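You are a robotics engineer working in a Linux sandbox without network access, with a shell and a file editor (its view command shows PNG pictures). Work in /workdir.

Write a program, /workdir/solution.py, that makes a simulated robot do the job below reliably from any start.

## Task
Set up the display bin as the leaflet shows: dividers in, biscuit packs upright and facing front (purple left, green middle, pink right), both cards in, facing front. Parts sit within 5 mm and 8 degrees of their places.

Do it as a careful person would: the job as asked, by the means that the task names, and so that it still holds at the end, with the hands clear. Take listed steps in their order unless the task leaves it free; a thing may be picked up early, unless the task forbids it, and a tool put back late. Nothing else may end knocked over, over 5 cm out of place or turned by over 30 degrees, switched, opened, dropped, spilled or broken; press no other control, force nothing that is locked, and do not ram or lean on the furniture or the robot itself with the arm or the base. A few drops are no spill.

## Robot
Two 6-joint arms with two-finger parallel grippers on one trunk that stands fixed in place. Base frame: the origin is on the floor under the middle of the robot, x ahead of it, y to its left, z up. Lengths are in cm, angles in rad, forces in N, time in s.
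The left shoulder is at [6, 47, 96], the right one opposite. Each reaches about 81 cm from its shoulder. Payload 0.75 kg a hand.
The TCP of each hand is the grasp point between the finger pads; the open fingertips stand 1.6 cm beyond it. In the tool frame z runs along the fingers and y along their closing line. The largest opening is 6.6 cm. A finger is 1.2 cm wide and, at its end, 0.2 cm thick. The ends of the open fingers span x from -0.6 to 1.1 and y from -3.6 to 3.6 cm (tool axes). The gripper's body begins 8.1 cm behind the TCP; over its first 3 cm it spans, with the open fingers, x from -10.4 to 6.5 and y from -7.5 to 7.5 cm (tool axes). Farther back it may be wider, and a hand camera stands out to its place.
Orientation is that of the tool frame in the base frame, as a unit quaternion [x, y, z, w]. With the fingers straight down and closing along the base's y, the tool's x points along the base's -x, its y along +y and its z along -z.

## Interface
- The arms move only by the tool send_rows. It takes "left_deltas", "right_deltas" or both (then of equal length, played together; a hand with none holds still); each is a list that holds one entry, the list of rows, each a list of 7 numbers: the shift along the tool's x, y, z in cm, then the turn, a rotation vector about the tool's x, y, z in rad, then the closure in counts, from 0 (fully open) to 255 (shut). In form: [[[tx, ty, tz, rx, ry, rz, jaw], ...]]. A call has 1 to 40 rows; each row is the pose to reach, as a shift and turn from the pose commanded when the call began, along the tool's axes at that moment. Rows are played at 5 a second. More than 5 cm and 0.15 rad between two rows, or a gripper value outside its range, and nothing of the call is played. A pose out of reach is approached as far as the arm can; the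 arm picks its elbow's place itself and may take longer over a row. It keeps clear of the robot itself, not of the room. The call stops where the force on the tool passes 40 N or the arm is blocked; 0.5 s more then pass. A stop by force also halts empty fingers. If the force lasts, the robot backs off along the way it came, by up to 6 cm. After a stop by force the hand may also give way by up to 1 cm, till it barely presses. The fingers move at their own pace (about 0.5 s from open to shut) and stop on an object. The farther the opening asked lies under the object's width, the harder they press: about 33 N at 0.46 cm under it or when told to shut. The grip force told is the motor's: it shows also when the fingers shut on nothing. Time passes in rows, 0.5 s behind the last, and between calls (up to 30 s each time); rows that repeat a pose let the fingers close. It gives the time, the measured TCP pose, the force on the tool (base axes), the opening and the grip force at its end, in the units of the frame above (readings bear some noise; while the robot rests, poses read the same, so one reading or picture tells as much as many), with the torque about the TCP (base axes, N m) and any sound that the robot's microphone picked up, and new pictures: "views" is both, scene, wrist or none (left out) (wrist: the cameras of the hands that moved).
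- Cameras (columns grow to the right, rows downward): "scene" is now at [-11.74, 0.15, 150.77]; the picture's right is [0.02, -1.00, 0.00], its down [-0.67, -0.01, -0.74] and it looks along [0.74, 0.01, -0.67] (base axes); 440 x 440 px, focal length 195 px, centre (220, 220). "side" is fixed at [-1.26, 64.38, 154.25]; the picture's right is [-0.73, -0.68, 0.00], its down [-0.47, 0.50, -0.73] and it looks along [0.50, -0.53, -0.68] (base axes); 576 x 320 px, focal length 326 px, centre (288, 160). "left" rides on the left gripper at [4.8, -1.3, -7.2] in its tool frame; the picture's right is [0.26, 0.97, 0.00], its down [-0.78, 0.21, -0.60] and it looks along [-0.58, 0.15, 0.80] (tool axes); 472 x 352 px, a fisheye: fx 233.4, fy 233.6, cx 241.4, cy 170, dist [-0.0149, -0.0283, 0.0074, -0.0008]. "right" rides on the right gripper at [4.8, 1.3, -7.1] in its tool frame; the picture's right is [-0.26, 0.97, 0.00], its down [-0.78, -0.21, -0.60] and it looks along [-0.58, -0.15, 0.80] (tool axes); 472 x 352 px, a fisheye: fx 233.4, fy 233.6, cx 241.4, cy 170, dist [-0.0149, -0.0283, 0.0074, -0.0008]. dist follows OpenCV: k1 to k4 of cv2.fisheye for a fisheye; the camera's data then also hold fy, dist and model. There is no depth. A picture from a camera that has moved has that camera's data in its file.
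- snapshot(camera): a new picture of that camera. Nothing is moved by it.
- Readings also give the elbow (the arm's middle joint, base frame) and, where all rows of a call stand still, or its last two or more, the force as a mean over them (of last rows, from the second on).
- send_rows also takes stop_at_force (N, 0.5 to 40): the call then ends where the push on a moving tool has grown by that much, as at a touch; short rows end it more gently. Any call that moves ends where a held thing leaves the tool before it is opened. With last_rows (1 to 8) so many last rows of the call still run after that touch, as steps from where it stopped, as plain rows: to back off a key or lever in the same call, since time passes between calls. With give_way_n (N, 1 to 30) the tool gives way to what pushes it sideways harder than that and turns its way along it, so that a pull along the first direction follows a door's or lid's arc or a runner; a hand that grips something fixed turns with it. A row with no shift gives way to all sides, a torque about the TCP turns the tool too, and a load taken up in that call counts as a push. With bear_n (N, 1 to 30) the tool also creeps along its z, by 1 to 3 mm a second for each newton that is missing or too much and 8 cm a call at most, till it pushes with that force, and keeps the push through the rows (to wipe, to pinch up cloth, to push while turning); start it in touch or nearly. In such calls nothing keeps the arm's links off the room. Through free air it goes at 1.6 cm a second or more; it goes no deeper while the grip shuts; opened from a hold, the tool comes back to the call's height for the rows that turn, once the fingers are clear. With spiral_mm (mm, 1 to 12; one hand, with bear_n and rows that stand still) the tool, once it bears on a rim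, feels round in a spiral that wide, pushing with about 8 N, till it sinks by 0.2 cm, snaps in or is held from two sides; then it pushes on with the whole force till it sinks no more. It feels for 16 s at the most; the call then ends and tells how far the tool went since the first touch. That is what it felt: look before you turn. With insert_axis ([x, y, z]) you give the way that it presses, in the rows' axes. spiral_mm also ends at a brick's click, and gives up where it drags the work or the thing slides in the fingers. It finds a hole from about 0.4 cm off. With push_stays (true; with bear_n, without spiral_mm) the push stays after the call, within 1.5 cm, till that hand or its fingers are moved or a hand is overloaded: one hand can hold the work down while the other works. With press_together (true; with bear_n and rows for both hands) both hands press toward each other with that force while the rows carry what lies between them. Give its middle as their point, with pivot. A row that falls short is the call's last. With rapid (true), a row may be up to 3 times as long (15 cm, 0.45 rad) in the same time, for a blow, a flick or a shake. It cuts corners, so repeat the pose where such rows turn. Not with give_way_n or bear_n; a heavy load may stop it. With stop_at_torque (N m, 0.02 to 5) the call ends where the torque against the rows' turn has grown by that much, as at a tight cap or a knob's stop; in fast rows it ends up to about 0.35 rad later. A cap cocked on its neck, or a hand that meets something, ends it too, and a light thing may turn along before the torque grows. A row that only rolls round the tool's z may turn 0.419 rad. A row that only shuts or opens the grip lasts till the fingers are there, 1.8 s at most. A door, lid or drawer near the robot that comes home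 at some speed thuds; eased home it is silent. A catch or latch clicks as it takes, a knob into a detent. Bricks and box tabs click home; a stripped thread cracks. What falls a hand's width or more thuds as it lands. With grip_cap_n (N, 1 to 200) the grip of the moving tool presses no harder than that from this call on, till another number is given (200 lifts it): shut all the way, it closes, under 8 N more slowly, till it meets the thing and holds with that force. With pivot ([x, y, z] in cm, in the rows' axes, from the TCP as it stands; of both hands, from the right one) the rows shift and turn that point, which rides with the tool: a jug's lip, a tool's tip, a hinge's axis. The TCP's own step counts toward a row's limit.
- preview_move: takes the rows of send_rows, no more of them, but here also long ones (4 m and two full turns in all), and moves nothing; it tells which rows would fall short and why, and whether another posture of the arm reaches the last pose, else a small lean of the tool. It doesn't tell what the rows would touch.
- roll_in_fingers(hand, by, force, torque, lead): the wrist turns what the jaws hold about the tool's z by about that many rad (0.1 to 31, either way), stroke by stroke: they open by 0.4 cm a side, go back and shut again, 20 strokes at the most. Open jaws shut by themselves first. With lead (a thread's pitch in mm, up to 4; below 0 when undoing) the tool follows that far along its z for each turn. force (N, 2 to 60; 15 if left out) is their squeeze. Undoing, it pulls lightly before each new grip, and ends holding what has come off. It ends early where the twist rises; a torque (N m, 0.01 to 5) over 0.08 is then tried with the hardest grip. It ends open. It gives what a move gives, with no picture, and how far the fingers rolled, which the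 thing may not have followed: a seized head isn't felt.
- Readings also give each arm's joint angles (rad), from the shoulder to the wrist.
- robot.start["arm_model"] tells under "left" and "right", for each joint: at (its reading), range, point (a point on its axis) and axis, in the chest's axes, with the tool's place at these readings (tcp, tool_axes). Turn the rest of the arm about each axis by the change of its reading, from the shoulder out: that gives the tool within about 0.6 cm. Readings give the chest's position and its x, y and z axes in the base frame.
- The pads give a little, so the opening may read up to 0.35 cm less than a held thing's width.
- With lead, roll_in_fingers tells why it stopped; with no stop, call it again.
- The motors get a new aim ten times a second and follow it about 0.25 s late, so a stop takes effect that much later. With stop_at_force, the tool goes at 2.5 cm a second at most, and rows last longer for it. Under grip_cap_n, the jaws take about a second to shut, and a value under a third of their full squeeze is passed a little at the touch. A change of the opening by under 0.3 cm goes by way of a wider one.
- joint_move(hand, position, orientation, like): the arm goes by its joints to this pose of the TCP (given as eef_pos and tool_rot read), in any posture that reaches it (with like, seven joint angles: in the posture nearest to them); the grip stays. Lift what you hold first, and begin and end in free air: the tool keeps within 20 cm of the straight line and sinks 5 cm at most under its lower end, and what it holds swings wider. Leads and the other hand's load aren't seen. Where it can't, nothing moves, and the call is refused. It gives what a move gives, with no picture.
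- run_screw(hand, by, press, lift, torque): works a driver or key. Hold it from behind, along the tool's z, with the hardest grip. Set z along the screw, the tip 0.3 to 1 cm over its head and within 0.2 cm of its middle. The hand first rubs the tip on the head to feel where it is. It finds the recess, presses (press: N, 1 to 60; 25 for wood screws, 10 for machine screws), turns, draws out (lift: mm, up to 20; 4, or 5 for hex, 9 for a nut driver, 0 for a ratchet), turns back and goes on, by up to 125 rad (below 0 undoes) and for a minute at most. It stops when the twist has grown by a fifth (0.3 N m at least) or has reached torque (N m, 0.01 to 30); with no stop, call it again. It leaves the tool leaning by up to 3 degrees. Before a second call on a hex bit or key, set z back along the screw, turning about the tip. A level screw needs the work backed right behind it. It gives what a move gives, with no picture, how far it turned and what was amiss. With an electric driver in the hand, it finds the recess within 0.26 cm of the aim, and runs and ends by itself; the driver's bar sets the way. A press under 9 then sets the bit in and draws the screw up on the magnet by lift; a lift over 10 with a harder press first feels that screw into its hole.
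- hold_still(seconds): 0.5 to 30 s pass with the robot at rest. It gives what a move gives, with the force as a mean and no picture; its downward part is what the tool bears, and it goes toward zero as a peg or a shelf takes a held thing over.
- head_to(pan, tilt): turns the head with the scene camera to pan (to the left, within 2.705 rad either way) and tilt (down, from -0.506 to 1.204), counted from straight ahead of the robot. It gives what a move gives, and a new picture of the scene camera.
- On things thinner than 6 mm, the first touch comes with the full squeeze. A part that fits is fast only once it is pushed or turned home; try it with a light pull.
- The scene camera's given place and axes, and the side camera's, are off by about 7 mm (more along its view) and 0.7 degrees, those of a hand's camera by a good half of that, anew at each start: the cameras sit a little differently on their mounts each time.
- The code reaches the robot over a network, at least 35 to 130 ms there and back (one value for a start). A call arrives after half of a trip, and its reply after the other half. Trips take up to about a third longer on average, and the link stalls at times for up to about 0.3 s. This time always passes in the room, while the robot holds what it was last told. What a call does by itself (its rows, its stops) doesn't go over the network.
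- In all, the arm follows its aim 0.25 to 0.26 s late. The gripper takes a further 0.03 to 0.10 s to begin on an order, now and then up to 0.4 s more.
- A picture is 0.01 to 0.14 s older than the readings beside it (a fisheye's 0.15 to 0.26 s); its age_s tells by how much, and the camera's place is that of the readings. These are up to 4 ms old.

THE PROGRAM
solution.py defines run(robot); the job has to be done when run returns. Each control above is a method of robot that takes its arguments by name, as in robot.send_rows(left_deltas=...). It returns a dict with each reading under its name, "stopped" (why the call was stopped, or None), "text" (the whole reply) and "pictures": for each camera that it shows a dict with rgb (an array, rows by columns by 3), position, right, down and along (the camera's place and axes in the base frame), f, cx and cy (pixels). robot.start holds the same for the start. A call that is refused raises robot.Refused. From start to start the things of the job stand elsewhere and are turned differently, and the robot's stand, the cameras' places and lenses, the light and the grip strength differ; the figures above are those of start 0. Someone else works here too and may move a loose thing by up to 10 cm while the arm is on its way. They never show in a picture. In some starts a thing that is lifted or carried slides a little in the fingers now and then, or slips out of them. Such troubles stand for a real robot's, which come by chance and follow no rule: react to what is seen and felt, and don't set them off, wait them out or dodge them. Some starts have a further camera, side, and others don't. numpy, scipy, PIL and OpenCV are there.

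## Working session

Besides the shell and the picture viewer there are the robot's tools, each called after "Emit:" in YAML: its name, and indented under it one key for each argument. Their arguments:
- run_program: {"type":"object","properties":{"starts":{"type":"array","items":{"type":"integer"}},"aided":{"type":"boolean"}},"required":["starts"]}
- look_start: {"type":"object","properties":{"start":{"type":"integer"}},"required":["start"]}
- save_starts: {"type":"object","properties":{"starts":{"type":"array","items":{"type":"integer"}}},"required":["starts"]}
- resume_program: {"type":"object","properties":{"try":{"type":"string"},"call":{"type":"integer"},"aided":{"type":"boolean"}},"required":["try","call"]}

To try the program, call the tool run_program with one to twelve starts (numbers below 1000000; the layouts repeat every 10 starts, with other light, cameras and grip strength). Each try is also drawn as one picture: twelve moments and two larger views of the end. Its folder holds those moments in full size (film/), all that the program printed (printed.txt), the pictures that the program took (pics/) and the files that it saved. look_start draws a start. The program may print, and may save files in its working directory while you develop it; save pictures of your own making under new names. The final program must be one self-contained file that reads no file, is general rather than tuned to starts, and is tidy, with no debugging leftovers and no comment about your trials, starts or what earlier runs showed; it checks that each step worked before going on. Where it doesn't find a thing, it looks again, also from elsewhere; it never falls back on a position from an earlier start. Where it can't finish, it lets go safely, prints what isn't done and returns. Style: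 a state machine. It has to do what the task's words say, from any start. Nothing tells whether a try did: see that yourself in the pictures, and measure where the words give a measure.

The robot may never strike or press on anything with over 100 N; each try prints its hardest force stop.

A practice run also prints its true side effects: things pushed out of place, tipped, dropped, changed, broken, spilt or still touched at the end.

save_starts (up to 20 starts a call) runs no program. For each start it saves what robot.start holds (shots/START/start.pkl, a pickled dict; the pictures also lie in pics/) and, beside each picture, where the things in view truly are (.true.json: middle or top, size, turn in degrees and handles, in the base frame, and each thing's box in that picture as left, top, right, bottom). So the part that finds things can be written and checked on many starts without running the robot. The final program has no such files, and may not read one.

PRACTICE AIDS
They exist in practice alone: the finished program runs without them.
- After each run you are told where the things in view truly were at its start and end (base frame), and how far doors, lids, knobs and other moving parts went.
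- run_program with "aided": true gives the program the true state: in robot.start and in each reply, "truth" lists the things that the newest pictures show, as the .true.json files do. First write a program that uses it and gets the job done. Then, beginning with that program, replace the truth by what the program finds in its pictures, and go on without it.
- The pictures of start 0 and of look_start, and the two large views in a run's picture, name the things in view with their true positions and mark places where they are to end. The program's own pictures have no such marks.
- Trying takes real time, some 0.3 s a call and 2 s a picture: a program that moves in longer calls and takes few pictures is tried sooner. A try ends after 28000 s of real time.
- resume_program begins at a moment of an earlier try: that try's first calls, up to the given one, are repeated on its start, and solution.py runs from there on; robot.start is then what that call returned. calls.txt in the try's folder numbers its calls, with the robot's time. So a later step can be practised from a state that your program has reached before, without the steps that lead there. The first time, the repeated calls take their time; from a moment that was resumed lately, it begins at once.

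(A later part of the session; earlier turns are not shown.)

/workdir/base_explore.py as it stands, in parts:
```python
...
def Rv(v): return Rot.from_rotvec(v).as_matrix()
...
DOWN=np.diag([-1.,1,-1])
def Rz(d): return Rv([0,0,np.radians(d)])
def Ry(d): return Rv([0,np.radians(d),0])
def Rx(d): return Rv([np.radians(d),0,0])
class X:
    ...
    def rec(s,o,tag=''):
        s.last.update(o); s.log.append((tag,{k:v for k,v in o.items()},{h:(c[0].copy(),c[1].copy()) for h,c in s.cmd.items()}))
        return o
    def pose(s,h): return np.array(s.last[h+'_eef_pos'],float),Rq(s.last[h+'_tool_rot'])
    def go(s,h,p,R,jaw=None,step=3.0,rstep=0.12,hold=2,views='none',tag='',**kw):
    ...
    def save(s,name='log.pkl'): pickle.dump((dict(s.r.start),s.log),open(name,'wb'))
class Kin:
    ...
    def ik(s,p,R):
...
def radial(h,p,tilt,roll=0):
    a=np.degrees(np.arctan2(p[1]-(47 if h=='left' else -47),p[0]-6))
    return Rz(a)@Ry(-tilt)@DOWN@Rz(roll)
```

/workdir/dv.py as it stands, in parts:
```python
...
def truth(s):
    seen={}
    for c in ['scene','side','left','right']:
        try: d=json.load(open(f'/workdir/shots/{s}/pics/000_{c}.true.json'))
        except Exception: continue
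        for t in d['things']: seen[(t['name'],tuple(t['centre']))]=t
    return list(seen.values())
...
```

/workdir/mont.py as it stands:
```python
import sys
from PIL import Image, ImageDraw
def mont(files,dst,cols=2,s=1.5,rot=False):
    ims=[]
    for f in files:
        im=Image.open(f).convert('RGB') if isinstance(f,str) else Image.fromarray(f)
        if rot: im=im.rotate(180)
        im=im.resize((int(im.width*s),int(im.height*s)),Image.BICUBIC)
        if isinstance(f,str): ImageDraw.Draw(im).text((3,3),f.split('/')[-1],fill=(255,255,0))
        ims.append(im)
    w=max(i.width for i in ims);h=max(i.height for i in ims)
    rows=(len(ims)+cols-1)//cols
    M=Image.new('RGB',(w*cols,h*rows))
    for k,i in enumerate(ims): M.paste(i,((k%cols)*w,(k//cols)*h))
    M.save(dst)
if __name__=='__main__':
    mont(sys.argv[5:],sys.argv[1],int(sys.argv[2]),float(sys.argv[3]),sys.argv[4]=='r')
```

View /workdir/v/a.png

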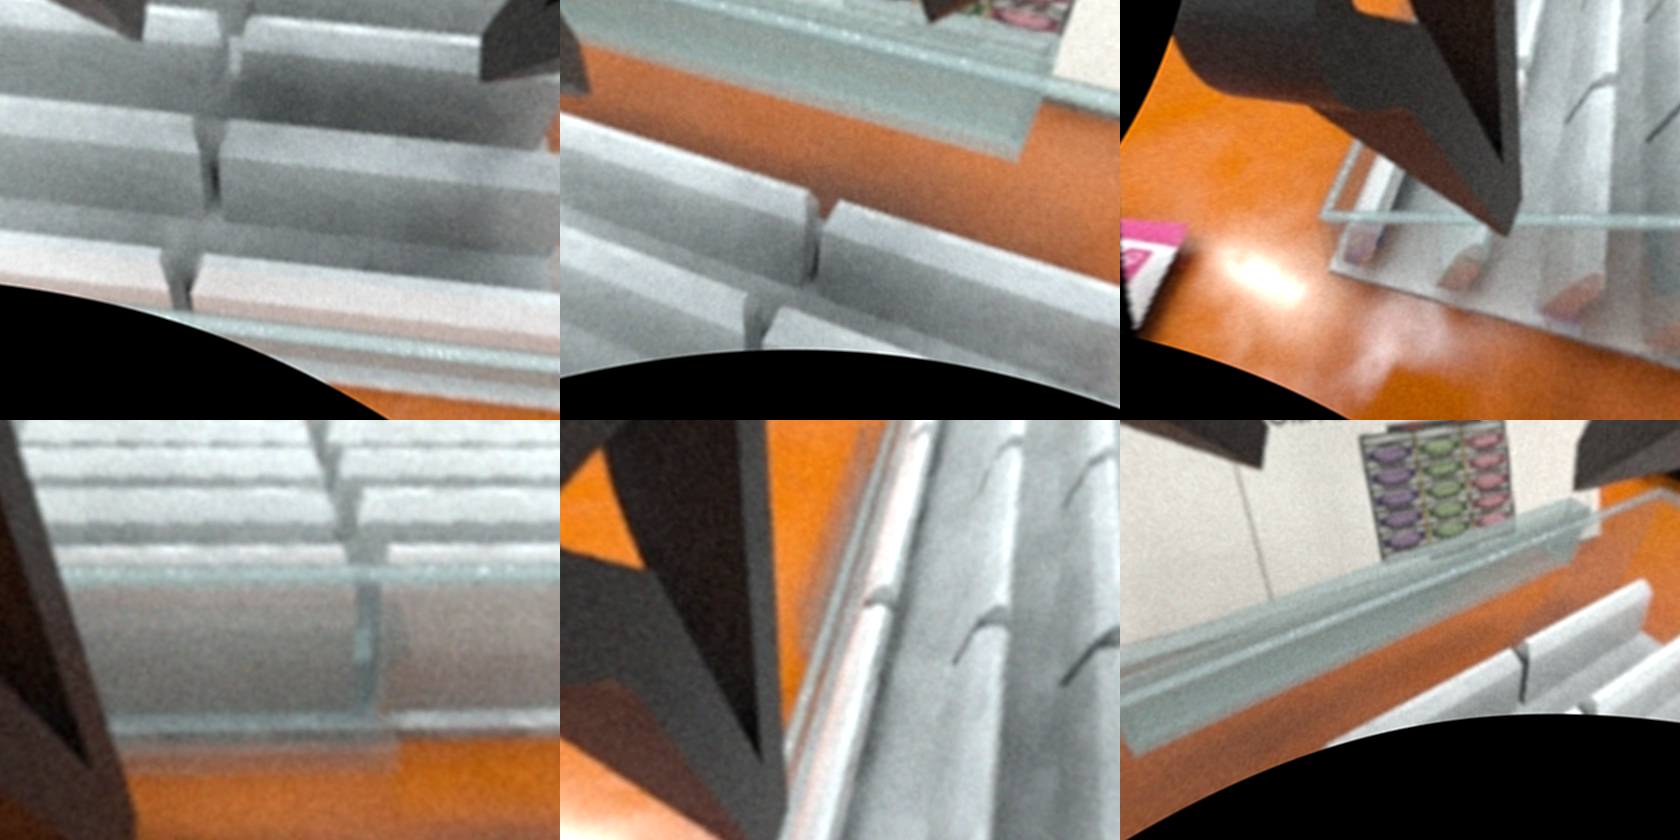

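```bash
cd /workdir; python3 - <<'E'
from dv import *
st,log=pickle.load(open('runs/004_start0/log.pkl','rb'))
K={h:Kin(st['arm_model'],h) for h in('left','right')}
for h in K:
  prev=np.array(st[h+'_joint angles'])
  for t,o,c in log:
    q,D=K[h].ik(*c[h]); qm=np.array(o[h+'_joint angles'])
    if np.abs(qm-prev).max()<0.02: continue
    i=[0,1,3,4,5,6]
    print(h[0],t.ljust(7),'q',qm[i],'dq',(qm-prev)[i],'e',(1000*(qm-q)[i]).round())
    prev=qm
E
```

```text
l         q [ 0.38 -0.11  1.73  0.    1.52  0.38] dq [-0.34 -0.3   0.16  0.    0.14 -0.33] e [ 1. 13. -9.  3.  2.  3.]
l leaf4   q [ 0.58  0.72  0.93 -0.31  0.63  0.4 ] dq [ 0.2   0.82 -0.8  -0.31 -0.89  0.02] e [ 2.  5. -9.  3. 15.  4.]
l leaf5   q [ 0.65  0.89  0.87 -0.5   0.56  0.64] dq [ 0.07  0.18 -0.06 -0.19 -0.07  0.24] e [ -1.   3.  -6.  18.   9. -18.]
l binl    q [0.67 1.03 0.71 0.   0.71 0.  ] dq [ 0.02  0.13 -0.16  0.5   0.15 -0.64] e [ 1. -4.  3. -0.  4.  3.]
l         q [ 0.38 -0.11  1.74  0.01  1.51  0.38] dq [-0.29 -1.14  1.03  0.01  0.8   0.37] e [-1. 11. -4.  5. -9. -4.]
r a       q [ 0.47  0.07  1.53 -0.01  1.55  0.47] dq [ 1.19  0.04 -0.02 -0.01 -0.03  1.19] e [  5.   0.  13. -12.   1.   2.]
r leaf1   q [ 0.68  0.78  0.83 -0.22  0.71  0.28] dq [ 0.21  0.71 -0.7  -0.21 -0.84 -0.19] e [ -1.  21. -15.  -7.  22.  -6.]
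r leaf2   q [ 0.75  1.1   0.35 -0.39  0.81  0.45] dq [ 0.07  0.33 -0.48 -0.16  0.1   0.18] e [ -4.  35. -39.   3.  26. -24.]
r leaf3   q [ 0.72  1.11  0.52 -0.49  0.77  0.64] dq [-0.03  0.01  0.16 -0.11 -0.04  0.19] e [ -5.  11.   3.  -6.   4. -13.]
r bin1    q [ 0.69  1.05  0.72 -0.02  0.81  0.  ] dq [-0.04 -0.07  0.21  0.47  0.04 -0.64] e [  2.  40.   5. -24.  -1.   3.]
r bin2    q [ 0.74  0.89  0.98 -0.02  0.96  0.  ] dq [ 0.05 -0.16  0.26  0.    0.16  0.  ] e [ -3.  42.  -0. -21.  -3.   3.]
r bin3    q [ 0.81  0.77  1.29 -0.2   0.77  0.9 ] dq [ 0.08 -0.12  0.31 -0.18 -0.2   0.89] e [ -3.  40.   1. -15.   1.   2.]
r bin4    q [ 0.93  0.96  0.81 -0.09  1.35  0.94] dq [ 0.12  0.19 -0.48  0.11  0.58  0.04] e [ -2.  16.  10. -17.  -2.  -3.]
r bin5    q [ 1.03  0.83  1.32 -0.4   0.9   1.26] dq [ 0.1  -0.12  0.51 -0.31 -0.45  0.32] e [ -4.  51.  -9. -15.   9.   6.]
r bin6    q [ 0.83  0.61  1.28 -0.02  1.29  0.83] dq [-0.2  -0.22 -0.04  0.38  0.4  -0.43] e [ -2.  40.  13. -24.  -7.   3.]
r bin7    q [ 0.7   0.8   1.13 -0.02  1.23 -0.86] dq [-0.12  0.18 -0.15  0.01 -0.06 -1.69] e [ -2.   6.  16. -19.  -3.   7.]
r bin8    q [ 0.55  0.85  1.05  0.13  0.97 -1.1 ] dq [-0.15  0.06 -0.08  0.15 -0.26 -0.25] e [ -4.  13.   2. -30.   4.  10.]
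r bin9    q [ 0.81  0.77  1.23 -0.02  1.18 -0.75] dq [ 0.26 -0.08  0.18 -0.15  0.2   0.35] e [  3.  37.   4. -17.  -7.   8.]
r rack1   q [ 0.23  0.69  1.18 -0.09  1.03  0.27] dq [-0.58 -0.08 -0.05 -0.07 -0.14  1.02] e [  0.  11.  -4. -18.   2.   5.]
r rack2   q [ 0.23  0.81  1.26 -0.18  0.66  0.35] dq [ 0.    0.12  0.09 -0.1  -0.38  0.09] e [ -1.   6. -10. -22.  11.  11.]
r rack2b  q [-0.04  0.62  1.43  0.18  0.84 -1.21] dq [-0.27 -0.18  0.17  0.37  0.18 -1.56] e [  0.  31. -13. -22.  -0.  14.]
r rack3   q [-0.07  0.98  0.88  0.36  0.91 -1.87] dq [-0.04  0.35 -0.55  0.18  0.07 -0.66] e [ -2.   2.   1. -15.   1.   4.]
r pack0   q [ 0.26  0.38  1.71 -0.02  1.07  0.27] dq [ 0.34 -0.6   0.83 -0.38  0.17  2.15] e [ -1.  28.  -9. -19.  -2.   9.]
r pack    q [ 0.33  0.52  1.74 -0.02  0.89  0.34] dq [ 0.06  0.14  0.03  0.   -0.19  0.07] e [ -5.   0.  -6. -19.   6.  11.]
r pack2   q [ 0.54  0.38  2.42 -2.12  0.37  2.6 ] dq [ 0.22 -0.14  0.68 -2.1  -0.52  2.25] e [-15.   2.  -9.  13.   3. -35.]
r pack3   q [ 0.34  0.38  2.44 -3.07  0.29  3.07] dq [-0.2   0.    0.02 -0.95 -0.08  0.47] e [  455.  -214.   558. -3866.  -631.  5331.]
r end     q [ 0.52  0.09  1.69 -0.03  1.37  1.76] dq [ 0.17 -0.29 -0.75  3.04  1.09 -1.31] e [ 314.  115. -111.  -26.   10. 1553.]
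```

```bash
cd /workdir; cat >> base_explore.py <<'E'
def fk(k,q):
    a=k.sg*q[0]; A=Rv([0,0,a])
    E=k.S+A@Rv([0,q[1],0])@np.array([6.,0,30]); F=A@Rv([0,q[1]+q[3],0]); W=E+30*F[:,2]
    R=F@Rv([0,0,k.sg*q[4]])@Rv([0,q[5],0])@Rv([0,0,k.sg*q[6]])
    return W+19.97*R[:,2],R
def jm(x,h,p,R,tag='jm'):
    o=x.r.joint_move(hand=h,position=[float(v) for v in p],orientation=[float(v) for v in Rot.from_matrix(R).as_quat()])
    x.cmd[h]=(np.array(p,float),R); x.rec(o,tag); return o
E
cat base_explore.py > solution.py; cat >> solution.py <<'E'
def run(robot):
    x=X(robot); K={h:Kin(robot.start['arm_model'],h) for h in('left','right')}
    jm(x,'left',[36,45,105],DOWN)
    for h,p,R in [('right',[52,-5,90],radial('right',[52,-5],30)),('right',[40,-30,86],DOWN),('left',[52,5,90],radial('left',[52,5],30))]:
        o=jm(x,h,p,R); print(o['text'])
        x.rec(robot.hold_still(seconds=3),'hold')
        q0,_=K[h].ik(p,R)
        for s in [10,20,30,40,35,30,25,20,15,10,5,0,-10,-20,-15,-10,-5,0,5,10,15,20,0]:
            q=q0+s*.001*np.array([1,1,0,-1,1,1,1])
            x.go(h,*fk(K[h],q),hold=1,tag=f's{s}',views='wrist' if s in(40,0,-20) and p[0]>50 else 'none')
        x.rec(robot.hold_still(seconds=3),'hold')
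    x.save()
E
```

```text
(no output)
```

Emit:
run_program:
  starts: [0]

```text
start 0: the program ran to its end; ended at 97 s after 79 calls; force stops 0; side effects: none; picture: runs/005_start0/film.png
truly, at the start (base frame, cm): bin divider middle [72.4, -35.4, 77.6], turned -90.0 degrees; bin divider middle [75.4, -35.4, 77.6], turned -90.0 degrees; price ticket middle [69.2, -35.5, 77.0], turned -90.0 degrees; header card middle [78.4, -35.4, 78.2], turned -90.0 degrees; blueberry biscuit pack middle [59.7, -44.3, 75.0], turned -117.0 degrees; blueberry biscuit pack middle [41.5, 21.9, 75.0], turned -100.0 degrees; blueberry biscuit pack middle [63.7, 31.8, 75.0], turned -56.0 degrees; blueberry biscuit pack middle [33.4, -33.4, 75.0], turned -134.0 degrees; blueberry biscuit pack middle [54.2, 20.1, 75.0], turned -110.0 degrees; matcha biscuit pack middle [46.8, -32.9, 75.0], turned -99.0 degrees; matcha biscuit pack middle [52.2, 31.8, 75.0], turned -94.0 degrees; matcha biscuit pack middle [48.6, -47.6, 75.0], turned -101.0 degrees; matcha biscuit pack middle [52.5, 48.5, 75.0], turned -94.0 degrees; matcha biscuit pack middle [77.4, 39.0, 75.0], turned -92.0 degrees; strawberry biscuit pack middle [42.9, 32.2, 75.0], turned -93.0 degrees; strawberry biscuit pack middle [41.6, -19.9, 75.0], turned -70.0 degrees
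truly, at the end (base frame, cm): bin divider middle [72.4, -35.4, 77.6], turned -90.0 degrees; bin divider middle [75.4, -35.4, 77.6], turned -90.0 degrees; price ticket middle [69.2, -35.5, 77.0], turned -90.0 degrees; header card middle [78.4, -35.4, 78.2], turned -90.0 degrees; blueberry biscuit pack middle [59.7, -44.3, 75.0], turned -117.0 degrees; blueberry biscuit pack middle [41.5, 21.9, 75.0], turned -100.0 degrees; blueberry biscuit pack middle [63.7, 31.8, 75.0], turned -56.0 degrees; blueberry biscuit pack middle [33.4, -33.4, 75.0], turned -134.0 degrees; blueberry biscuit pack middle [54.2, 20.1, 75.0], turned -110.0 degrees; matcha biscuit pack middle [46.8, -32.9, 75.0], turned -99.0 degrees; matcha biscuit pack middle [52.2, 31.8, 75.0], turned -94.0 degrees; matcha biscuit pack middle [48.6, -47.6, 75.0], turned -101.0 degrees; matcha biscuit pack middle [52.5, 48.5, 75.0], turned -94.0 degrees; matcha biscuit pack middle [77.4, 39.0, 75.0], turned -92.0 degrees; strawberry biscuit pack middle [42.9, 32.2, 75.0], turned -93.0 degrees; strawberry biscuit pack middle [41.6, -19.9, 75.0], turned -70.0 degrees
2 89.67] err [-0.17  0.43 -1.01] [0.9 1.  0.2] F [-4.4, 4.3, 0.7] w 6.59 None
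s20 left t 72.4 cmd [50.99  3.86 89.33] err [-0.21  0.22 -1.01] [ 1.   0.8 -0.1] F [-4.6, 3.8, -0.7] w 6.59 None
s30 left t 73.4 cmd [50.46  3.29 89.  ] err [-0.13  0.4  -1.  ] [ 1.2  0.7 -0.2] F [-4.7, 4.5, -0.1] w 6.59 None
s40 left t 74.3 cmd [49.93  2.74 88.67] err [-0.22  0.27 -0.98] [ 1.1  0.7 -0.1] F [-4.0, 4.7, 0.6] w 6.59 None
s35 left t 75.3 cmd [50.2   3.01 88.84] err [-0.28  0.22 -1.08] [ 1.1  1.2 -0. ] F [-4.4, 4.7, -0.5] w 6.59 None
s30 left t 76.3 cmd [50.46  3.29 89.  ] err [-0.21  0.2  -1.23] [ 1.2  1.3 -0.1] F [0.3, 0.6, 1.1] w 6.59 None
s25 left t 77.3 cmd [50.73  3.57 89.17] err [-0.29  0.05 -1.46] [1.  1.5 0. ] F [3.3, -2.5, 0.6] w 6.59 None
s20 left t 78.3 cmd [50.99  3.86 89.33] err [-0.34  0.14 -1.96] [1.4 1.5 0.1] F [3.8, -3.7, -0.7] w 6.59 None
s15 left t 79.2 cmd [51.24  4.14 89.5 ] err [-0.33  0.19 -2.26] [1.5 1.8 0.2] F [4.1, -4.5, -0.6] w 6.59 None
s10 left t 80.2 cmd [51.5   4.42 89.67] err [-0.3   0.24 -2.39] [1.6 2.1 0.1] F [5.6, -4.9, -1.1] w 6.59 None
s5 left t 81.2 cmd [51.75  4.71 89.83] err [-0.3   0.25 -2.51] [1.6 2.  0.1] F [4.4, -4.3, -1.7] w 6.59 None
s0 left t 82.2 cmd [52.  5. 90.] err [-0.3   0.25 -2.5 ] [1.8 2.  0.2] F [5.9, -4.7, -1.1] w 6.59 None
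s-10 left t 83.2 cmd [52.49  5.58 90.34] err [-0.3   0.23 -2.43] [ 1.7  1.9 -0.1] F [6.0, -4.8, -0.8] w 6.59 None
s-20 left t 84.2 cmd [52.97  6.17 90.67] err [-0.32  0.21 -2.42] [1.6 1.9 0.2] F [6.2, -4.1, -0.9] w 6.59 None
s-15 left t 85.1 cmd [52.73  5.87 90.5 ] err [-0.26  0.32 -2.27] [1.8 1.6 0.1] F [0.9, -0.3, -1.2] w 6.59 None
s-10 left t 86.1 cmd [52.49  5.58 90.34] err [-0.25  0.46 -2.12] [1.5 1.8 0.3] F [-1.3, 1.0, -1.2] w 6.59 None
s-5 left t 87.1 cmd [52.25  5.29 90.17] err [-0.36  0.43 -1.83] [1.5 1.5 0. ] F [-2.6, 2.6, -1.1] w 6.59 None
s0 left t 88.1 cmd [52.  5. 90.] err [-0.3   0.43 -1.55] [1.4 1.2 0. ] F [-2.8, 2.5, -0.6] w 6.59 None
s5 left t 89.1 cmd [51.75  4.71 89.83] err [-0.28  0.45 -1.36] [1.4 1.  0. ] F [-2.1, 1.9, -0.5] w 6.59 None
s10 left t 90.0 cmd [51.5   4.42 89.67] err [-0.22  0.44 -1.09] [ 1.   0.8 -0. ] F [-2.0, 3.4, 0.1] w 6.59 None
s15 left t 91.0 cmd [51.24  4.14 89.5 ] err [-0.2   0.37 -0.94] [ 1.1  0.5 -0.1] F [-4.4, 4.2, -0.4] w 6.59 None
s20 left t 92.0 cmd [50.99  3.86 89.33] err [-0.13  0.4  -0.96] [ 1.1  0.8 -0.3] F [-4.2, 4.2, 0.5] w 6.59 None
s0 left t 93.0 cmd [52.  5. 90.] err [-0.18  0.2  -1.86] [1.1 1.7 0.1] F [4.4, -3.1, -0.2] w 6.59 None
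```

```bash
cd /workdir; python3 - <<'E'
from dv import *
st,log=pickle.load(open('runs/005_start0/log.pkl','rb'))
K={h:Kin(st['arm_model'],h) for h in('left','right')}
i=[0,1,3,4,5,6]
for n,(t,o,c) in enumerate(log[1:]):
    h='right' if n<52 else 'left'
    if 26<=n<52 and t not in('jm','hold','s40','s-20','s20'): continue
    if n>=52 and t not in('jm','hold','s40','s-20','s20'): continue
    q,D=K[h].ik(*c[h]); qm=np.array(o[h+'_joint angles'])
    print(h[0],t.ljust(5),o['time'],'e',(1000*(qm-q)[i]).round(),'dp',np.array(o[h+'_eef_pos'])-c[h][0],o[h+'_wrist_force'])
print(log[1][1]['text'][-700:])
E
```

```text
r jm    3.9 e [ 4.  6. 18.  0.  4. -3.] dp [-0.57 -0.26 -1.16] [-4.6, -4.4, 0.8]
r hold  7.5 e [ 2.  8. 15.  0.  2. -2.] dp [-0.46 -0.2  -1.1 ] [-3.4, -4.4, 0.1]
r s10   8.5 e [ -3.  10.   9.  -1.   6. -10.] dp [-0.19 -0.44 -1.  ] [-4.5, -4.0, -0.5]
r s20   9.4 e [-3.  5. 19. -3. -4. -3.] dp [-0.2  -0.46 -0.95] [-3.5, -4.7, -0.1]
r s30   10.4 e [-2.  4. 22. -4. -4. -0.] dp [-0.29 -0.44 -1.05] [-5.6, -3.9, 0.4]
r s40   11.4 e [ 0.  6. 18. -9. -3. -3.] dp [-0.24 -0.45 -1.08] [-5.2, -4.9, -0.4]
r s35   12.4 e [ 0. 11. 11.  2.  5. -4.] dp [-0.4  -0.32 -1.19] [-4.3, -4.1, 0.0]
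r s30   13.4 e [ 1. 18.  4.  5.  9. -2.] dp [-0.42 -0.24 -1.33] [-0.7, 0.0, 0.1]
r s25   14.3 e [ 1. 23.  3.  3.  3. -1.] dp [-0.38 -0.13 -1.54] [2.3, 2.4, 0.0]
r s20   15.3 e [ 1. 26. -0.  8.  8. -3.] dp [-0.35 -0.12 -1.73] [2.7, 1.4, -0.2]
r s15   16.3 e [ 2. 31. -2.  4. 10.  1.] dp [-0.41 -0.1  -2.  ] [2.8, 2.6, -0.5]
r s10   17.3 e [ 2. 36.  2.  4.  8. -1.] dp [-0.45 -0.18 -2.39] [5.9, 5.2, -0.7]
r s5    18.3 e [ 4. 38.  4.  4.  4. -2.] dp [-0.48 -0.12 -2.52] [7.4, 6.7, -0.7]
r s0    19.2 e [ 0. 39.  2.  5.  4. -3.] dp [-0.41 -0.24 -2.56] [5.7, 5.4, -1.1]
r s-10  20.2 e [ 0. 39.  3.  7.  3.  0.] dp [-0.38 -0.2  -2.57] [6.2, 5.5, -0.4]
r s-20  21.2 e [ 3. 42. -5. -3. 11.  8.] dp [-0.38 -0.1  -2.52] [4.5, 4.8, -1.3]
r s-15  22.2 e [-2. 37. -0.  3.  6.  1.] dp [-0.24 -0.29 -2.33] [3.1, 3.6, -0.8]
r s-10  23.2 e [-2. 30.  6. -2.  1.  1.] dp [-0.18 -0.42 -2.13] [0.5, 0.6, -1.3]
r s-5   24.1 e [-4. 25.  8. -4.  5.  0.] dp [-0.15 -0.56 -1.93] [-0.9, -2.5, -1.6]
r s0    25.1 e [-2. 20.  8. -7.  7.  3.] dp [-0.23 -0.43 -1.59] [-3.5, -3.3, -0.6]
r s5    26.1 e [-1. 15.  9. -8.  2.  2.] dp [-0.18 -0.41 -1.34] [-3.9, -3.9, -0.5]
r s10   27.1 e [-3. 10. 11. -3. -1. -5.] dp [-0.12 -0.37 -1.05] [-1.8, -1.8, 0.3]
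r s15   28.3 e [-5. 14.  3.  2.  8. -8.] dp [-0.08 -0.41 -1.04] [-1.4, -1.0, 0.2]
r s20   29.3 e [-3. 11.  8. -1.  1. -6.] dp [-0.12 -0.37 -0.99] [-4.6, -3.9, 1.1]
r s0    30.2 e [ 0. 31. -6.  5. 11.  2.] dp [-0.26 -0.14 -1.78] [3.0, 2.4, 0.1]
r hold  33.8 e [ 0. 29. -5.  5. 11.  2.] dp [-0.27 -0.16 -1.77] [2.2, 1.9, -0.6]
r jm    35.4 e [ -1.  28.  -3.   2.  -5. -12.] dp [-0.14 -0.07 -1.  ] [2.9, 1.7, -2.3]
r hold  39.0 e [-1. 27.  1.  2. -2. -5.] dp [-0.26 -0.12 -0.98] [1.9, 1.8, -2.3]
r s20   41.0 e [-4.  7. 12. -3. -4. -1.] dp [-0.36 -0.35 -0.53] [-2.9, -3.1, 0.3]
r s40   42.9 e [ 0.  8. 11. -7. -1.  2.] dp [-0.4  -0.32 -0.51] [-3.1, -2.0, -0.9]
r s20   46.8 e [ 3. 28.  0.  3.  3.  1.] dp [-0.43 -0.03 -1.01] [4.4, 2.5, -1.0]
r s-20  52.7 e [ 3. 29. -2.  1.  4. -1.] dp [-0.39 -0.06 -1.03] [5.1, 2.0, -0.4]
r s20   60.5 e [-2.  3. 15. -3. -8. -1.] dp [-0.43 -0.34 -0.49] [-3.0, -2.2, 0.3]
r hold  65.1 e [ 4. 23.  1. -0.  2.  7.] dp [-0.34 -0.04 -0.85] [3.0, 1.6, 0.0]
l jm    66.8 e [ 4.  8. 15. -2. 11. -0.] dp [-0.61  0.26 -1.13] [-4.0, 2.2, -0.1]
l hold  70.4 e [ 2. 10. 11. -3.  9. -0.] dp [-0.46  0.27 -1.09] [-3.1, 3.0, 0.6]
l s20   72.4 e [ 1. 12.  5. -4.  5. -3.] dp [-0.21  0.22 -1.01] [-4.6, 3.8, -0.7]
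l s40   74.3 e [ 0. 12.  4. -5.  7. -3.] dp [-0.22  0.27 -0.98] [-4.0, 4.7, 0.6]
l s20   78.3 e [ 3. 32. -0. -3.  6.  6.] dp [-0.34  0.14 -1.96] [3.8, -3.7, -0.7]
l s-20  84.2 e [ 1. 38. -0. -1.  6.  4.] dp [-0.32  0.21 -2.42] [6.2, -4.1, -0.9]
l s20   92.0 e [-3. 11.  5. -3.  8. -8.] dp [-0.13  0.4  -0.96] [-4.2, 4.2, 0.5]
l hold  96.5 e [-2. 31. -1.  5.  5. -3.] dp [-0.18  0.23 -1.87] [2.8, -2.9, -0.2]
4.45]
left_tool_rot: [-0.003, 1.0, 0.001, -0.007]
left_wrist_force: [2.8, 0.1, 0.1]
left_ft_torque: [0.01, -0.06, 0.02]
left_width: 6.59
left_gripper_force: 0.1
left_joint angles: [0.07, -0.176, 0.0, 1.82, -0.002, 1.513, 0.073]
left_elbow: [6.6, 46.98, 126.59]
right_eef_pos: [51.43, -5.26, 88.84]
right_tool_rot: [-0.353, 0.903, 0.088, 0.229]
right_wrist_force: [-4.6, -4.4, 0.8]
right_ft_torque: [-0.09, 0.03, 0.05]
right_width: 6.59
right_gripper_force: 0.1
right_joint angles: [0.744, 0.684, 0.0, 1.192, 0.0, 0.77, -0.003]
right_elbow: [23.42, -31.01, 115.5]
chest position: [-0.0, -0.02, 96.0]
chest axes: [[1.0, 0.0001, 0.0], [-0.0001, 1.0, 0.0], [0.0, 0.0, 1.0]]
head pan, tilt: [0.017, 0.735]
```

```bash
cd /workdir; cat base_explore.py > solution.py; cat >> solution.py <<'E'
def settle(x,h,p,R,n=3,**kw):
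    x.go(h,p,R,**kw)
    for i in range(n):
        pm,Rm=x.pose(h)
        if np.linalg.norm(pm-p)<0.25: break
        x.go(h,x.cmd[h][0]+(p-pm),R@Rm.T@x.cmd[h][1],tag='fix')
def run(robot):
    x=X(robot); K={h:Kin(robot.start['arm_model'],h) for h in('left','right')}
    jm(x,'left',[36,45,105],DOWN); r='right'
    jm(x,r,[50,-40,95],Ry(-20)@DOWN)
    x.rec(robot.snapshot(camera='scene'),'s0')
    R=Ry(-40)@DOWN
    x.go(r,[66,-46,84],R,jaw=255)
    settle(x,r,np.array([67,-46,77.5]),R)
    x.go(r,x.cmd[r][0]+[0,0,-1],x.cmd[r][1],views='wrist',tag='pre')
    for i in range(6):
        o=x.go(r,x.cmd[r][0]+[0,1.2,0],x.cmd[r][1],step=0.3,views='wrist' if i%2 else 'none',tag=f'push{i}')
        if abs(o['right_wrist_force'][1])>12: break
    x.go(r,x.cmd[r][0]+[-2,-3,0],x.cmd[r][1]); x.go(r,[55,-45,90],R,views='both',tag='after')
    R=Ry(-10)@Rx(15)@DOWN@Rz(90)
    x.go(r,[47.5,-18,88],R)
    settle(x,r,np.array([47.5,-16,78.5]),R)
    for i in range(6):
        o=x.go(r,x.cmd[r][0]+[0,1.0,0],x.cmd[r][1],step=0.3,views='wrist' if i%2 else 'none',tag=f'pushb{i}')
        if abs(o['right_wrist_force'][1])>14: break
    x.go(r,x.cmd[r][0]+[0,-5,3],x.cmd[r][1]); x.go(r,[40,-45,100],R,views='both',tag='afterb')
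    x.save()
E
```

```text
(no output)
```

Emit:
run_program:
  starts: [0]

```text
start 0: the program ran to its end; ended at 51 s after 29 calls; force stops 0; side effects: none; picture: runs/006_start0/film.png
truly, at the start (base frame, cm): bin divider middle [72.4, -35.4, 77.6], turned -90.0 degrees; bin divider middle [75.4, -35.4, 77.6], turned -90.0 degrees; price ticket middle [69.2, -35.5, 77.0], turned -90.0 degrees; header card middle [78.4, -35.4, 78.2], turned -90.0 degrees; blueberry biscuit pack middle [59.7, -44.3, 75.0], turned -117.0 degrees; blueberry biscuit pack middle [41.5, 21.9, 75.0], turned -100.0 degrees; blueberry biscuit pack middle [63.7, 31.8, 75.0], turned -56.0 degrees; blueberry biscuit pack middle [33.4, -33.4, 75.0], turned -134.0 degrees; blueberry biscuit pack middle [54.2, 20.1, 75.0], turned -110.0 degrees; matcha biscuit pack middle [46.8, -32.9, 75.0], turned -99.0 degrees; matcha biscuit pack middle [52.2, 31.8, 75.0], turned -94.0 degrees; matcha biscuit pack middle [48.6, -47.6, 75.0], turned -101.0 degrees; matcha biscuit pack middle [52.5, 48.5, 75.0], turned -94.0 degrees; matcha biscuit pack middle [77.4, 39.0, 75.0], turned -92.0 degrees; strawberry biscuit pack middle [42.9, 32.2, 75.0], turned -93.0 degrees; strawberry biscuit pack middle [41.6, -19.9, 75.0], turned -70.0 degrees
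truly, at the end (base frame, cm): bin divider middle [73.5, -33.5, 77.6], turned -98.0 degrees; bin divider middle [76.5, -33.9, 77.6], turned -98.0 degrees; price ticket middle [70.3, -33.0, 77.0], turned -98.0 degrees; header card middle [79.6, -34.3, 78.2], turned -98.0 degrees; blueberry biscuit pack middle [59.7, -44.3, 75.0], turned -117.0 degrees; blueberry biscuit pack middle [41.5, 21.9, 75.0], turned -100.0 degrees; blueberry biscuit pack middle [63.7, 31.8, 75.0], turned -56.0 degrees; blueberry biscuit pack middle [33.4, -33.4, 75.0], turned -134.0 degrees; blueberry biscuit pack middle [54.1, 20.5, 75.0], turned -106.0 degrees; matcha biscuit pack middle [46.8, -32.9, 75.0], turned -99.0 degrees; matcha biscuit pack middle [52.2, 31.8, 75.0], turned -94.0 degrees; matcha biscuit pack middle [48.6, -47.6, 75.0], turned -101.0 degrees; matcha biscuit pack middle [52.5, 48.5, 75.0], turned -94.0 degrees; matcha biscuit pack middle [77.4, 39.0, 75.0], turned -92.0 degrees; strawberry biscuit pack middle [42.9, 32.2, 75.0], turned -93.0 degrees; strawberry biscuit pack middle [41.6, -19.9, 75.0], turned -70.0 degrees
 [-0.81  0.04 -1.04] [0.1 1.7 0. ] F [-4.5, -0.8, 2.0] w 0.0 None
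push0 right t 12.8 cmd [ 67.93 -44.72  77.78] err [-0.64 -0.31 -0.95] [ 0.1  1.5 -0.1] F [-5.6, -0.1, 1.5] w 0.0 None
push1 right t 14.8 cmd [ 67.93 -43.52  77.78] err [-0.59 -0.23 -0.9 ] [ 0.2  1.2 -0.2] F [-4.0, -0.2, 1.7] w 0.0 None
push2 right t 16.8 cmd [ 67.93 -42.32  77.78] err [-0.69 -0.57 -0.94] [ 0.1  1.3 -0.3] F [-4.3, -1.8, 2.0] w 0.0 None
push3 right t 18.8 cmd [ 67.93 -41.12  77.78] err [-0.58 -1.66 -0.91] [-0.3  1.5 -1.5] F [-7.9, -3.7, 4.1] w 0.0 None
push4 right t 20.8 cmd [ 67.93 -39.92  77.78] err [-0.46 -1.58 -0.9 ] [-0.2  1.2 -1.3] F [-5.2, -4.4, 3.2] w 0.0 None
push5 right t 22.8 cmd [ 67.93 -38.72  77.78] err [-0.43 -1.4  -0.88] [-0.3  1.2 -1.2] F [-4.9, -3.3, 3.8] w 0.0 None
 right t 24.2 cmd [ 65.93 -41.72  77.78] err [-0.58  0.48 -1.95] [-0.3  1.9  0.4] F [4.3, 1.7, -2.0] w 0.0 None
after right t 26.3 cmd [ 55. -45.  90.] err [-0.1   0.12 -1.34] [-0.   1.6  0.1] F [5.2, 1.1, -1.5] w 0.0 None
 right t 30.3 cmd [ 47.5 -18.   88. ] err [-0.51 -0.25 -0.67] [-0.6  1.1  0.2] F [-3.2, -0.9, 0.9] w 0.0 None
 right t 32.1 cmd [ 47.5 -16.   78.5] err [-0.35 -0.44 -0.61] [-0.7  1.   0.1] F [-2.3, -1.8, 1.8] w 0.0 None
fix right t 33.3 cmd [ 47.85 -15.56  79.11] err [-0.49 -0.57 -1.03] [-1.1  1.4  0.1] F [-2.8, -2.8, 1.1] w 0.0 None
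fix right t 34.5 cmd [ 47.99 -15.43  79.53] err [-0.58 -0.49 -1.31] [-0.9  1.8  0.1] F [-1.6, -0.4, -0.1] w 0.0 None
fix right t 35.6 cmd [ 48.08 -15.51  79.81] err [-0.54 -0.44 -1.55] [-0.9  1.8 -0. ] F [1.9, 0.7, -1.2] w 0.0 None
pushb0 right t 37.4 cmd [ 48.08 -14.51  79.81] err [-0.37 -0.53 -0.97] [-0.5  1.1 -0.1] F [-3.7, -2.8, 0.4] w 0.0 None
pushb1 right t 39.2 cmd [ 48.08 -13.51  79.81] err [-0.08 -1.03 -0.79] [-0.7  1.  -0.6] F [-4.2, -4.9, 1.9] w 0.0 None
pushb2 right t 41.0 cmd [ 48.08 -12.51  79.81] err [ 0.34 -1.7  -0.88] [-1.1  1.1 -1.2] F [-4.5, -6.4, 0.7] w 0.0 None
pushb3 right t 42.8 cmd [ 48.08 -11.51  79.81] err [ 0.33 -1.66 -0.98] [-1.1  1.1 -1.3] F [-4.9, -7.7, 0.6] w 0.0 None
pushb4 right t 44.6 cmd [ 48.08 -10.51  79.81] err [ 0.32 -1.62 -0.95] [-1.1  1.1 -1.2] F [-3.5, -6.5, 1.8] w 0.0 None
pushb5 right t 46.4 cmd [48.08 -9.51 79.81] err [ 0.43 -1.67 -0.92] [-1.1  1.  -1.2] F [-4.0, -6.9, 1.0] w 0.0 None
 right t 47.7 cmd [ 48.08 -14.51  82.81] err [-0.26 -0.48 -1.86] [-1.2  1.8 -0.1] F [4.7, 3.1, -3.0] w 0.0 None
afterb right t 51.1 cmd [ 40. -45. 100.] err [-0.36  0.   -1.05] [-0.1  1.9  0.1] F [0.5, 0.7, -2.4] w 0.0 None
```

```bash
cd /workdir; python3 - <<'E'
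from dv import *
st,log=pickle.load(open('runs/006_start0/log.pkl','rb'))
P={t:o['pictures'] for t,o,c in log if o.get('pictures')}
a=[cv2.resize(P[k]['scene']['rgb'][165:300,110:340],(472,277),interpolation=cv2.INTER_CUBIC)[::-1,::-1].copy() for k in ('s0','afterb')]
mont([P[k]['right']['rgb'] for k in ['pre','push5','pushb1','pushb5']]+a,'v/a.png',3,1,True)
E
```

```text
(no output)
```

View /workdir/v/a.png

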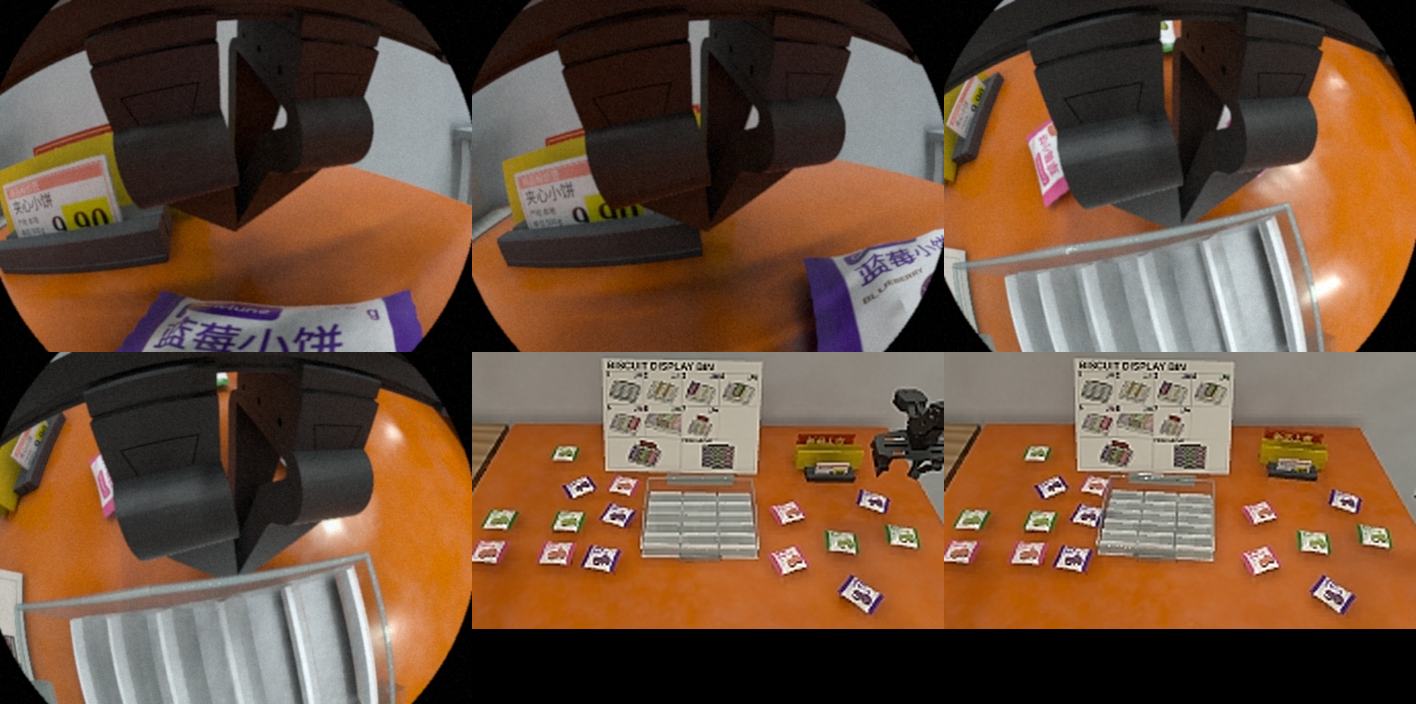

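Emit:
save_starts:
  starts: [10,11,12,13,14,15,16,17,18,19,20,21,22,23,24,25,26,27,28,29]

```text
shots/10: start.pkl, pics/000_scene.true.json, pics/000_right.true.json, pics/000_left.true.json, pics/000_side.true.json
shots/11: start.pkl, pics/000_scene.true.json, pics/000_right.true.json, pics/000_left.true.json, pics/000_side.true.json
shots/12: start.pkl, pics/000_scene.true.json, pics/000_right.true.json, pics/000_left.true.json, pics/000_side.true.json
shots/13: start.pkl, pics/000_scene.true.json, pics/000_right.true.json, pics/000_left.true.json, pics/000_side.true.json
shots/14: start.pkl, pics/000_scene.true.json, pics/000_right.true.json, pics/000_left.true.json, pics/000_side.true.json
shots/15: start.pkl, pics/000_scene.true.json, pics/000_right.true.json, pics/000_left.true.json, pics/000_side.true.json
shots/16: start.pkl, pics/000_scene.true.json, pics/000_right.true.json, pics/000_left.true.json, pics/000_side.true.json
shots/17: start.pkl, pics/000_scene.true.json, pics/000_right.true.json, pics/000_left.true.json, pics/000_side.true.json
shots/18: start.pkl, pics/000_scene.true.json, pics/000_right.true.json, pics/000_left.true.json, pics/000_side.true.json
shots/19: start.pkl, pics/000_scene.true.json, pics/000_right.true.json, pics/000_left.true.json, pics/000_side.true.json
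shots/20: start.pkl, pics/000_scene.true.json, pics/000_right.true.json, pics/000_left.true.json, pics/000_side.true.json
shots/21: start.pkl, pics/000_scene.true.json, pics/000_right.true.json, pics/000_left.true.json, pics/000_side.true.json
shots/22: start.pkl, pics/000_scene.true.json, pics/000_right.true.json, pics/000_left.true.json, pics/000_side.true.json
shots/23: start.pkl, pics/000_scene.true.json, pics/000_right.true.json, pics/000_left.true.json, pics/000_side.true.json
shots/24: start.pkl, pics/000_scene.true.json, pics/000_right.true.json, pics/000_left.true.json, pics/000_side.true.json
shots/25: start.pkl, pics/000_scene.true.json, pics/000_right.true.json, pics/000_left.true.json, pics/000_side.true.json
shots/26: start.pkl, pics/000_scene.true.json, pics/000_right.true.json, pics/000_left.true.json, pics/000_side.true.json
shots/27: start.pkl, pics/000_scene.true.json, pics/000_right.true.json, pics/000_left.true.json, pics/000_side.true.json
shots/28: start.pkl, pics/000_scene.true.json, pics/000_right.true.json, pics/000_left.true.json, pics/000_side.true.json
shots/29: start.pkl, pics/000_scene.true.json, pics/000_right.true.json, pics/000_left.true.json, pics/000_side.true.json
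```

```bash
cd /workdir
python3 - <<'E'
from dv import *
ims=[]
for s in range(30):
    d=pickle.load(open(f'shots/{s}/start.pkl','rb'))
    print(s,list(d['pictures']),{k:(p['rgb'].shape[:2],p['f']) for k,p in d['pictures'].items() if k!='right'},d['left_eef_pos'],d['chest position'],[t['centre'] for t in truth(s) if 'ticket' in t['name']]) if s%10 in(0,5) else 0
    if s in(1,3,4,5,7,11,13,16,18,22,25,29): ims.append(d['pictures']['left' if s%2 else 'right']['rgb'])
mont(ims,'v/a.png',4,0.9,True)
E
```

```text
0 ['scene', 'right', 'left', 'side'] {'scene': ((440, 440), 195.1), 'left': ((352, 472), 233.4), 'side': ((320, 576), 325.6)} [36.61, 19.99, 98.31] [-0.0, -0.02, 96.0] [[69.2, -35.5, 77.0]]
5 ['scene', 'right', 'left', 'side'] {'scene': ((440, 440), 215.3), 'left': ((352, 472), 233.4), 'side': ((320, 576), 356.5)} [27.46, 8.95, 107.36] [-0.0, 0.01, 95.98] [[62.6, -35.8, 77.0]]
10 ['scene', 'right', 'left', 'side'] {'scene': ((440, 440), 171.9), 'left': ((352, 472), 233.4), 'side': ((320, 576), 439.6)} [32.29, 14.26, 102.25] [0.0, -0.0, 95.99] [[69.2, -35.5, 77.0]]
15 ['scene', 'right', 'left', 'side'] {'scene': ((440, 440), 179.0), 'left': ((352, 472), 233.4), 'side': ((320, 576), 308.1)} [32.35, 14.16, 100.1] [-0.01, -0.01, 96.0] [[62.6, -35.9, 77.0]]
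20 ['scene', 'right', 'left', 'side'] {'scene': ((440, 440), 174.6), 'left': ((352, 472), 233.4), 'side': ((320, 576), 303.1)} [32.47, 13.85, 102.5] [-0.01, 0.01, 96.0] [[69.2, -35.5, 77.0]]
25 ['scene', 'right', 'left', 'side'] {'scene': ((440, 440), 172.0), 'left': ((352, 472), 233.4), 'side': ((320, 576), 255.0)} [33.84, 9.96, 104.09] [-0.02, 0.01, 95.99] [[62.6, -35.9, 77.0]]
```

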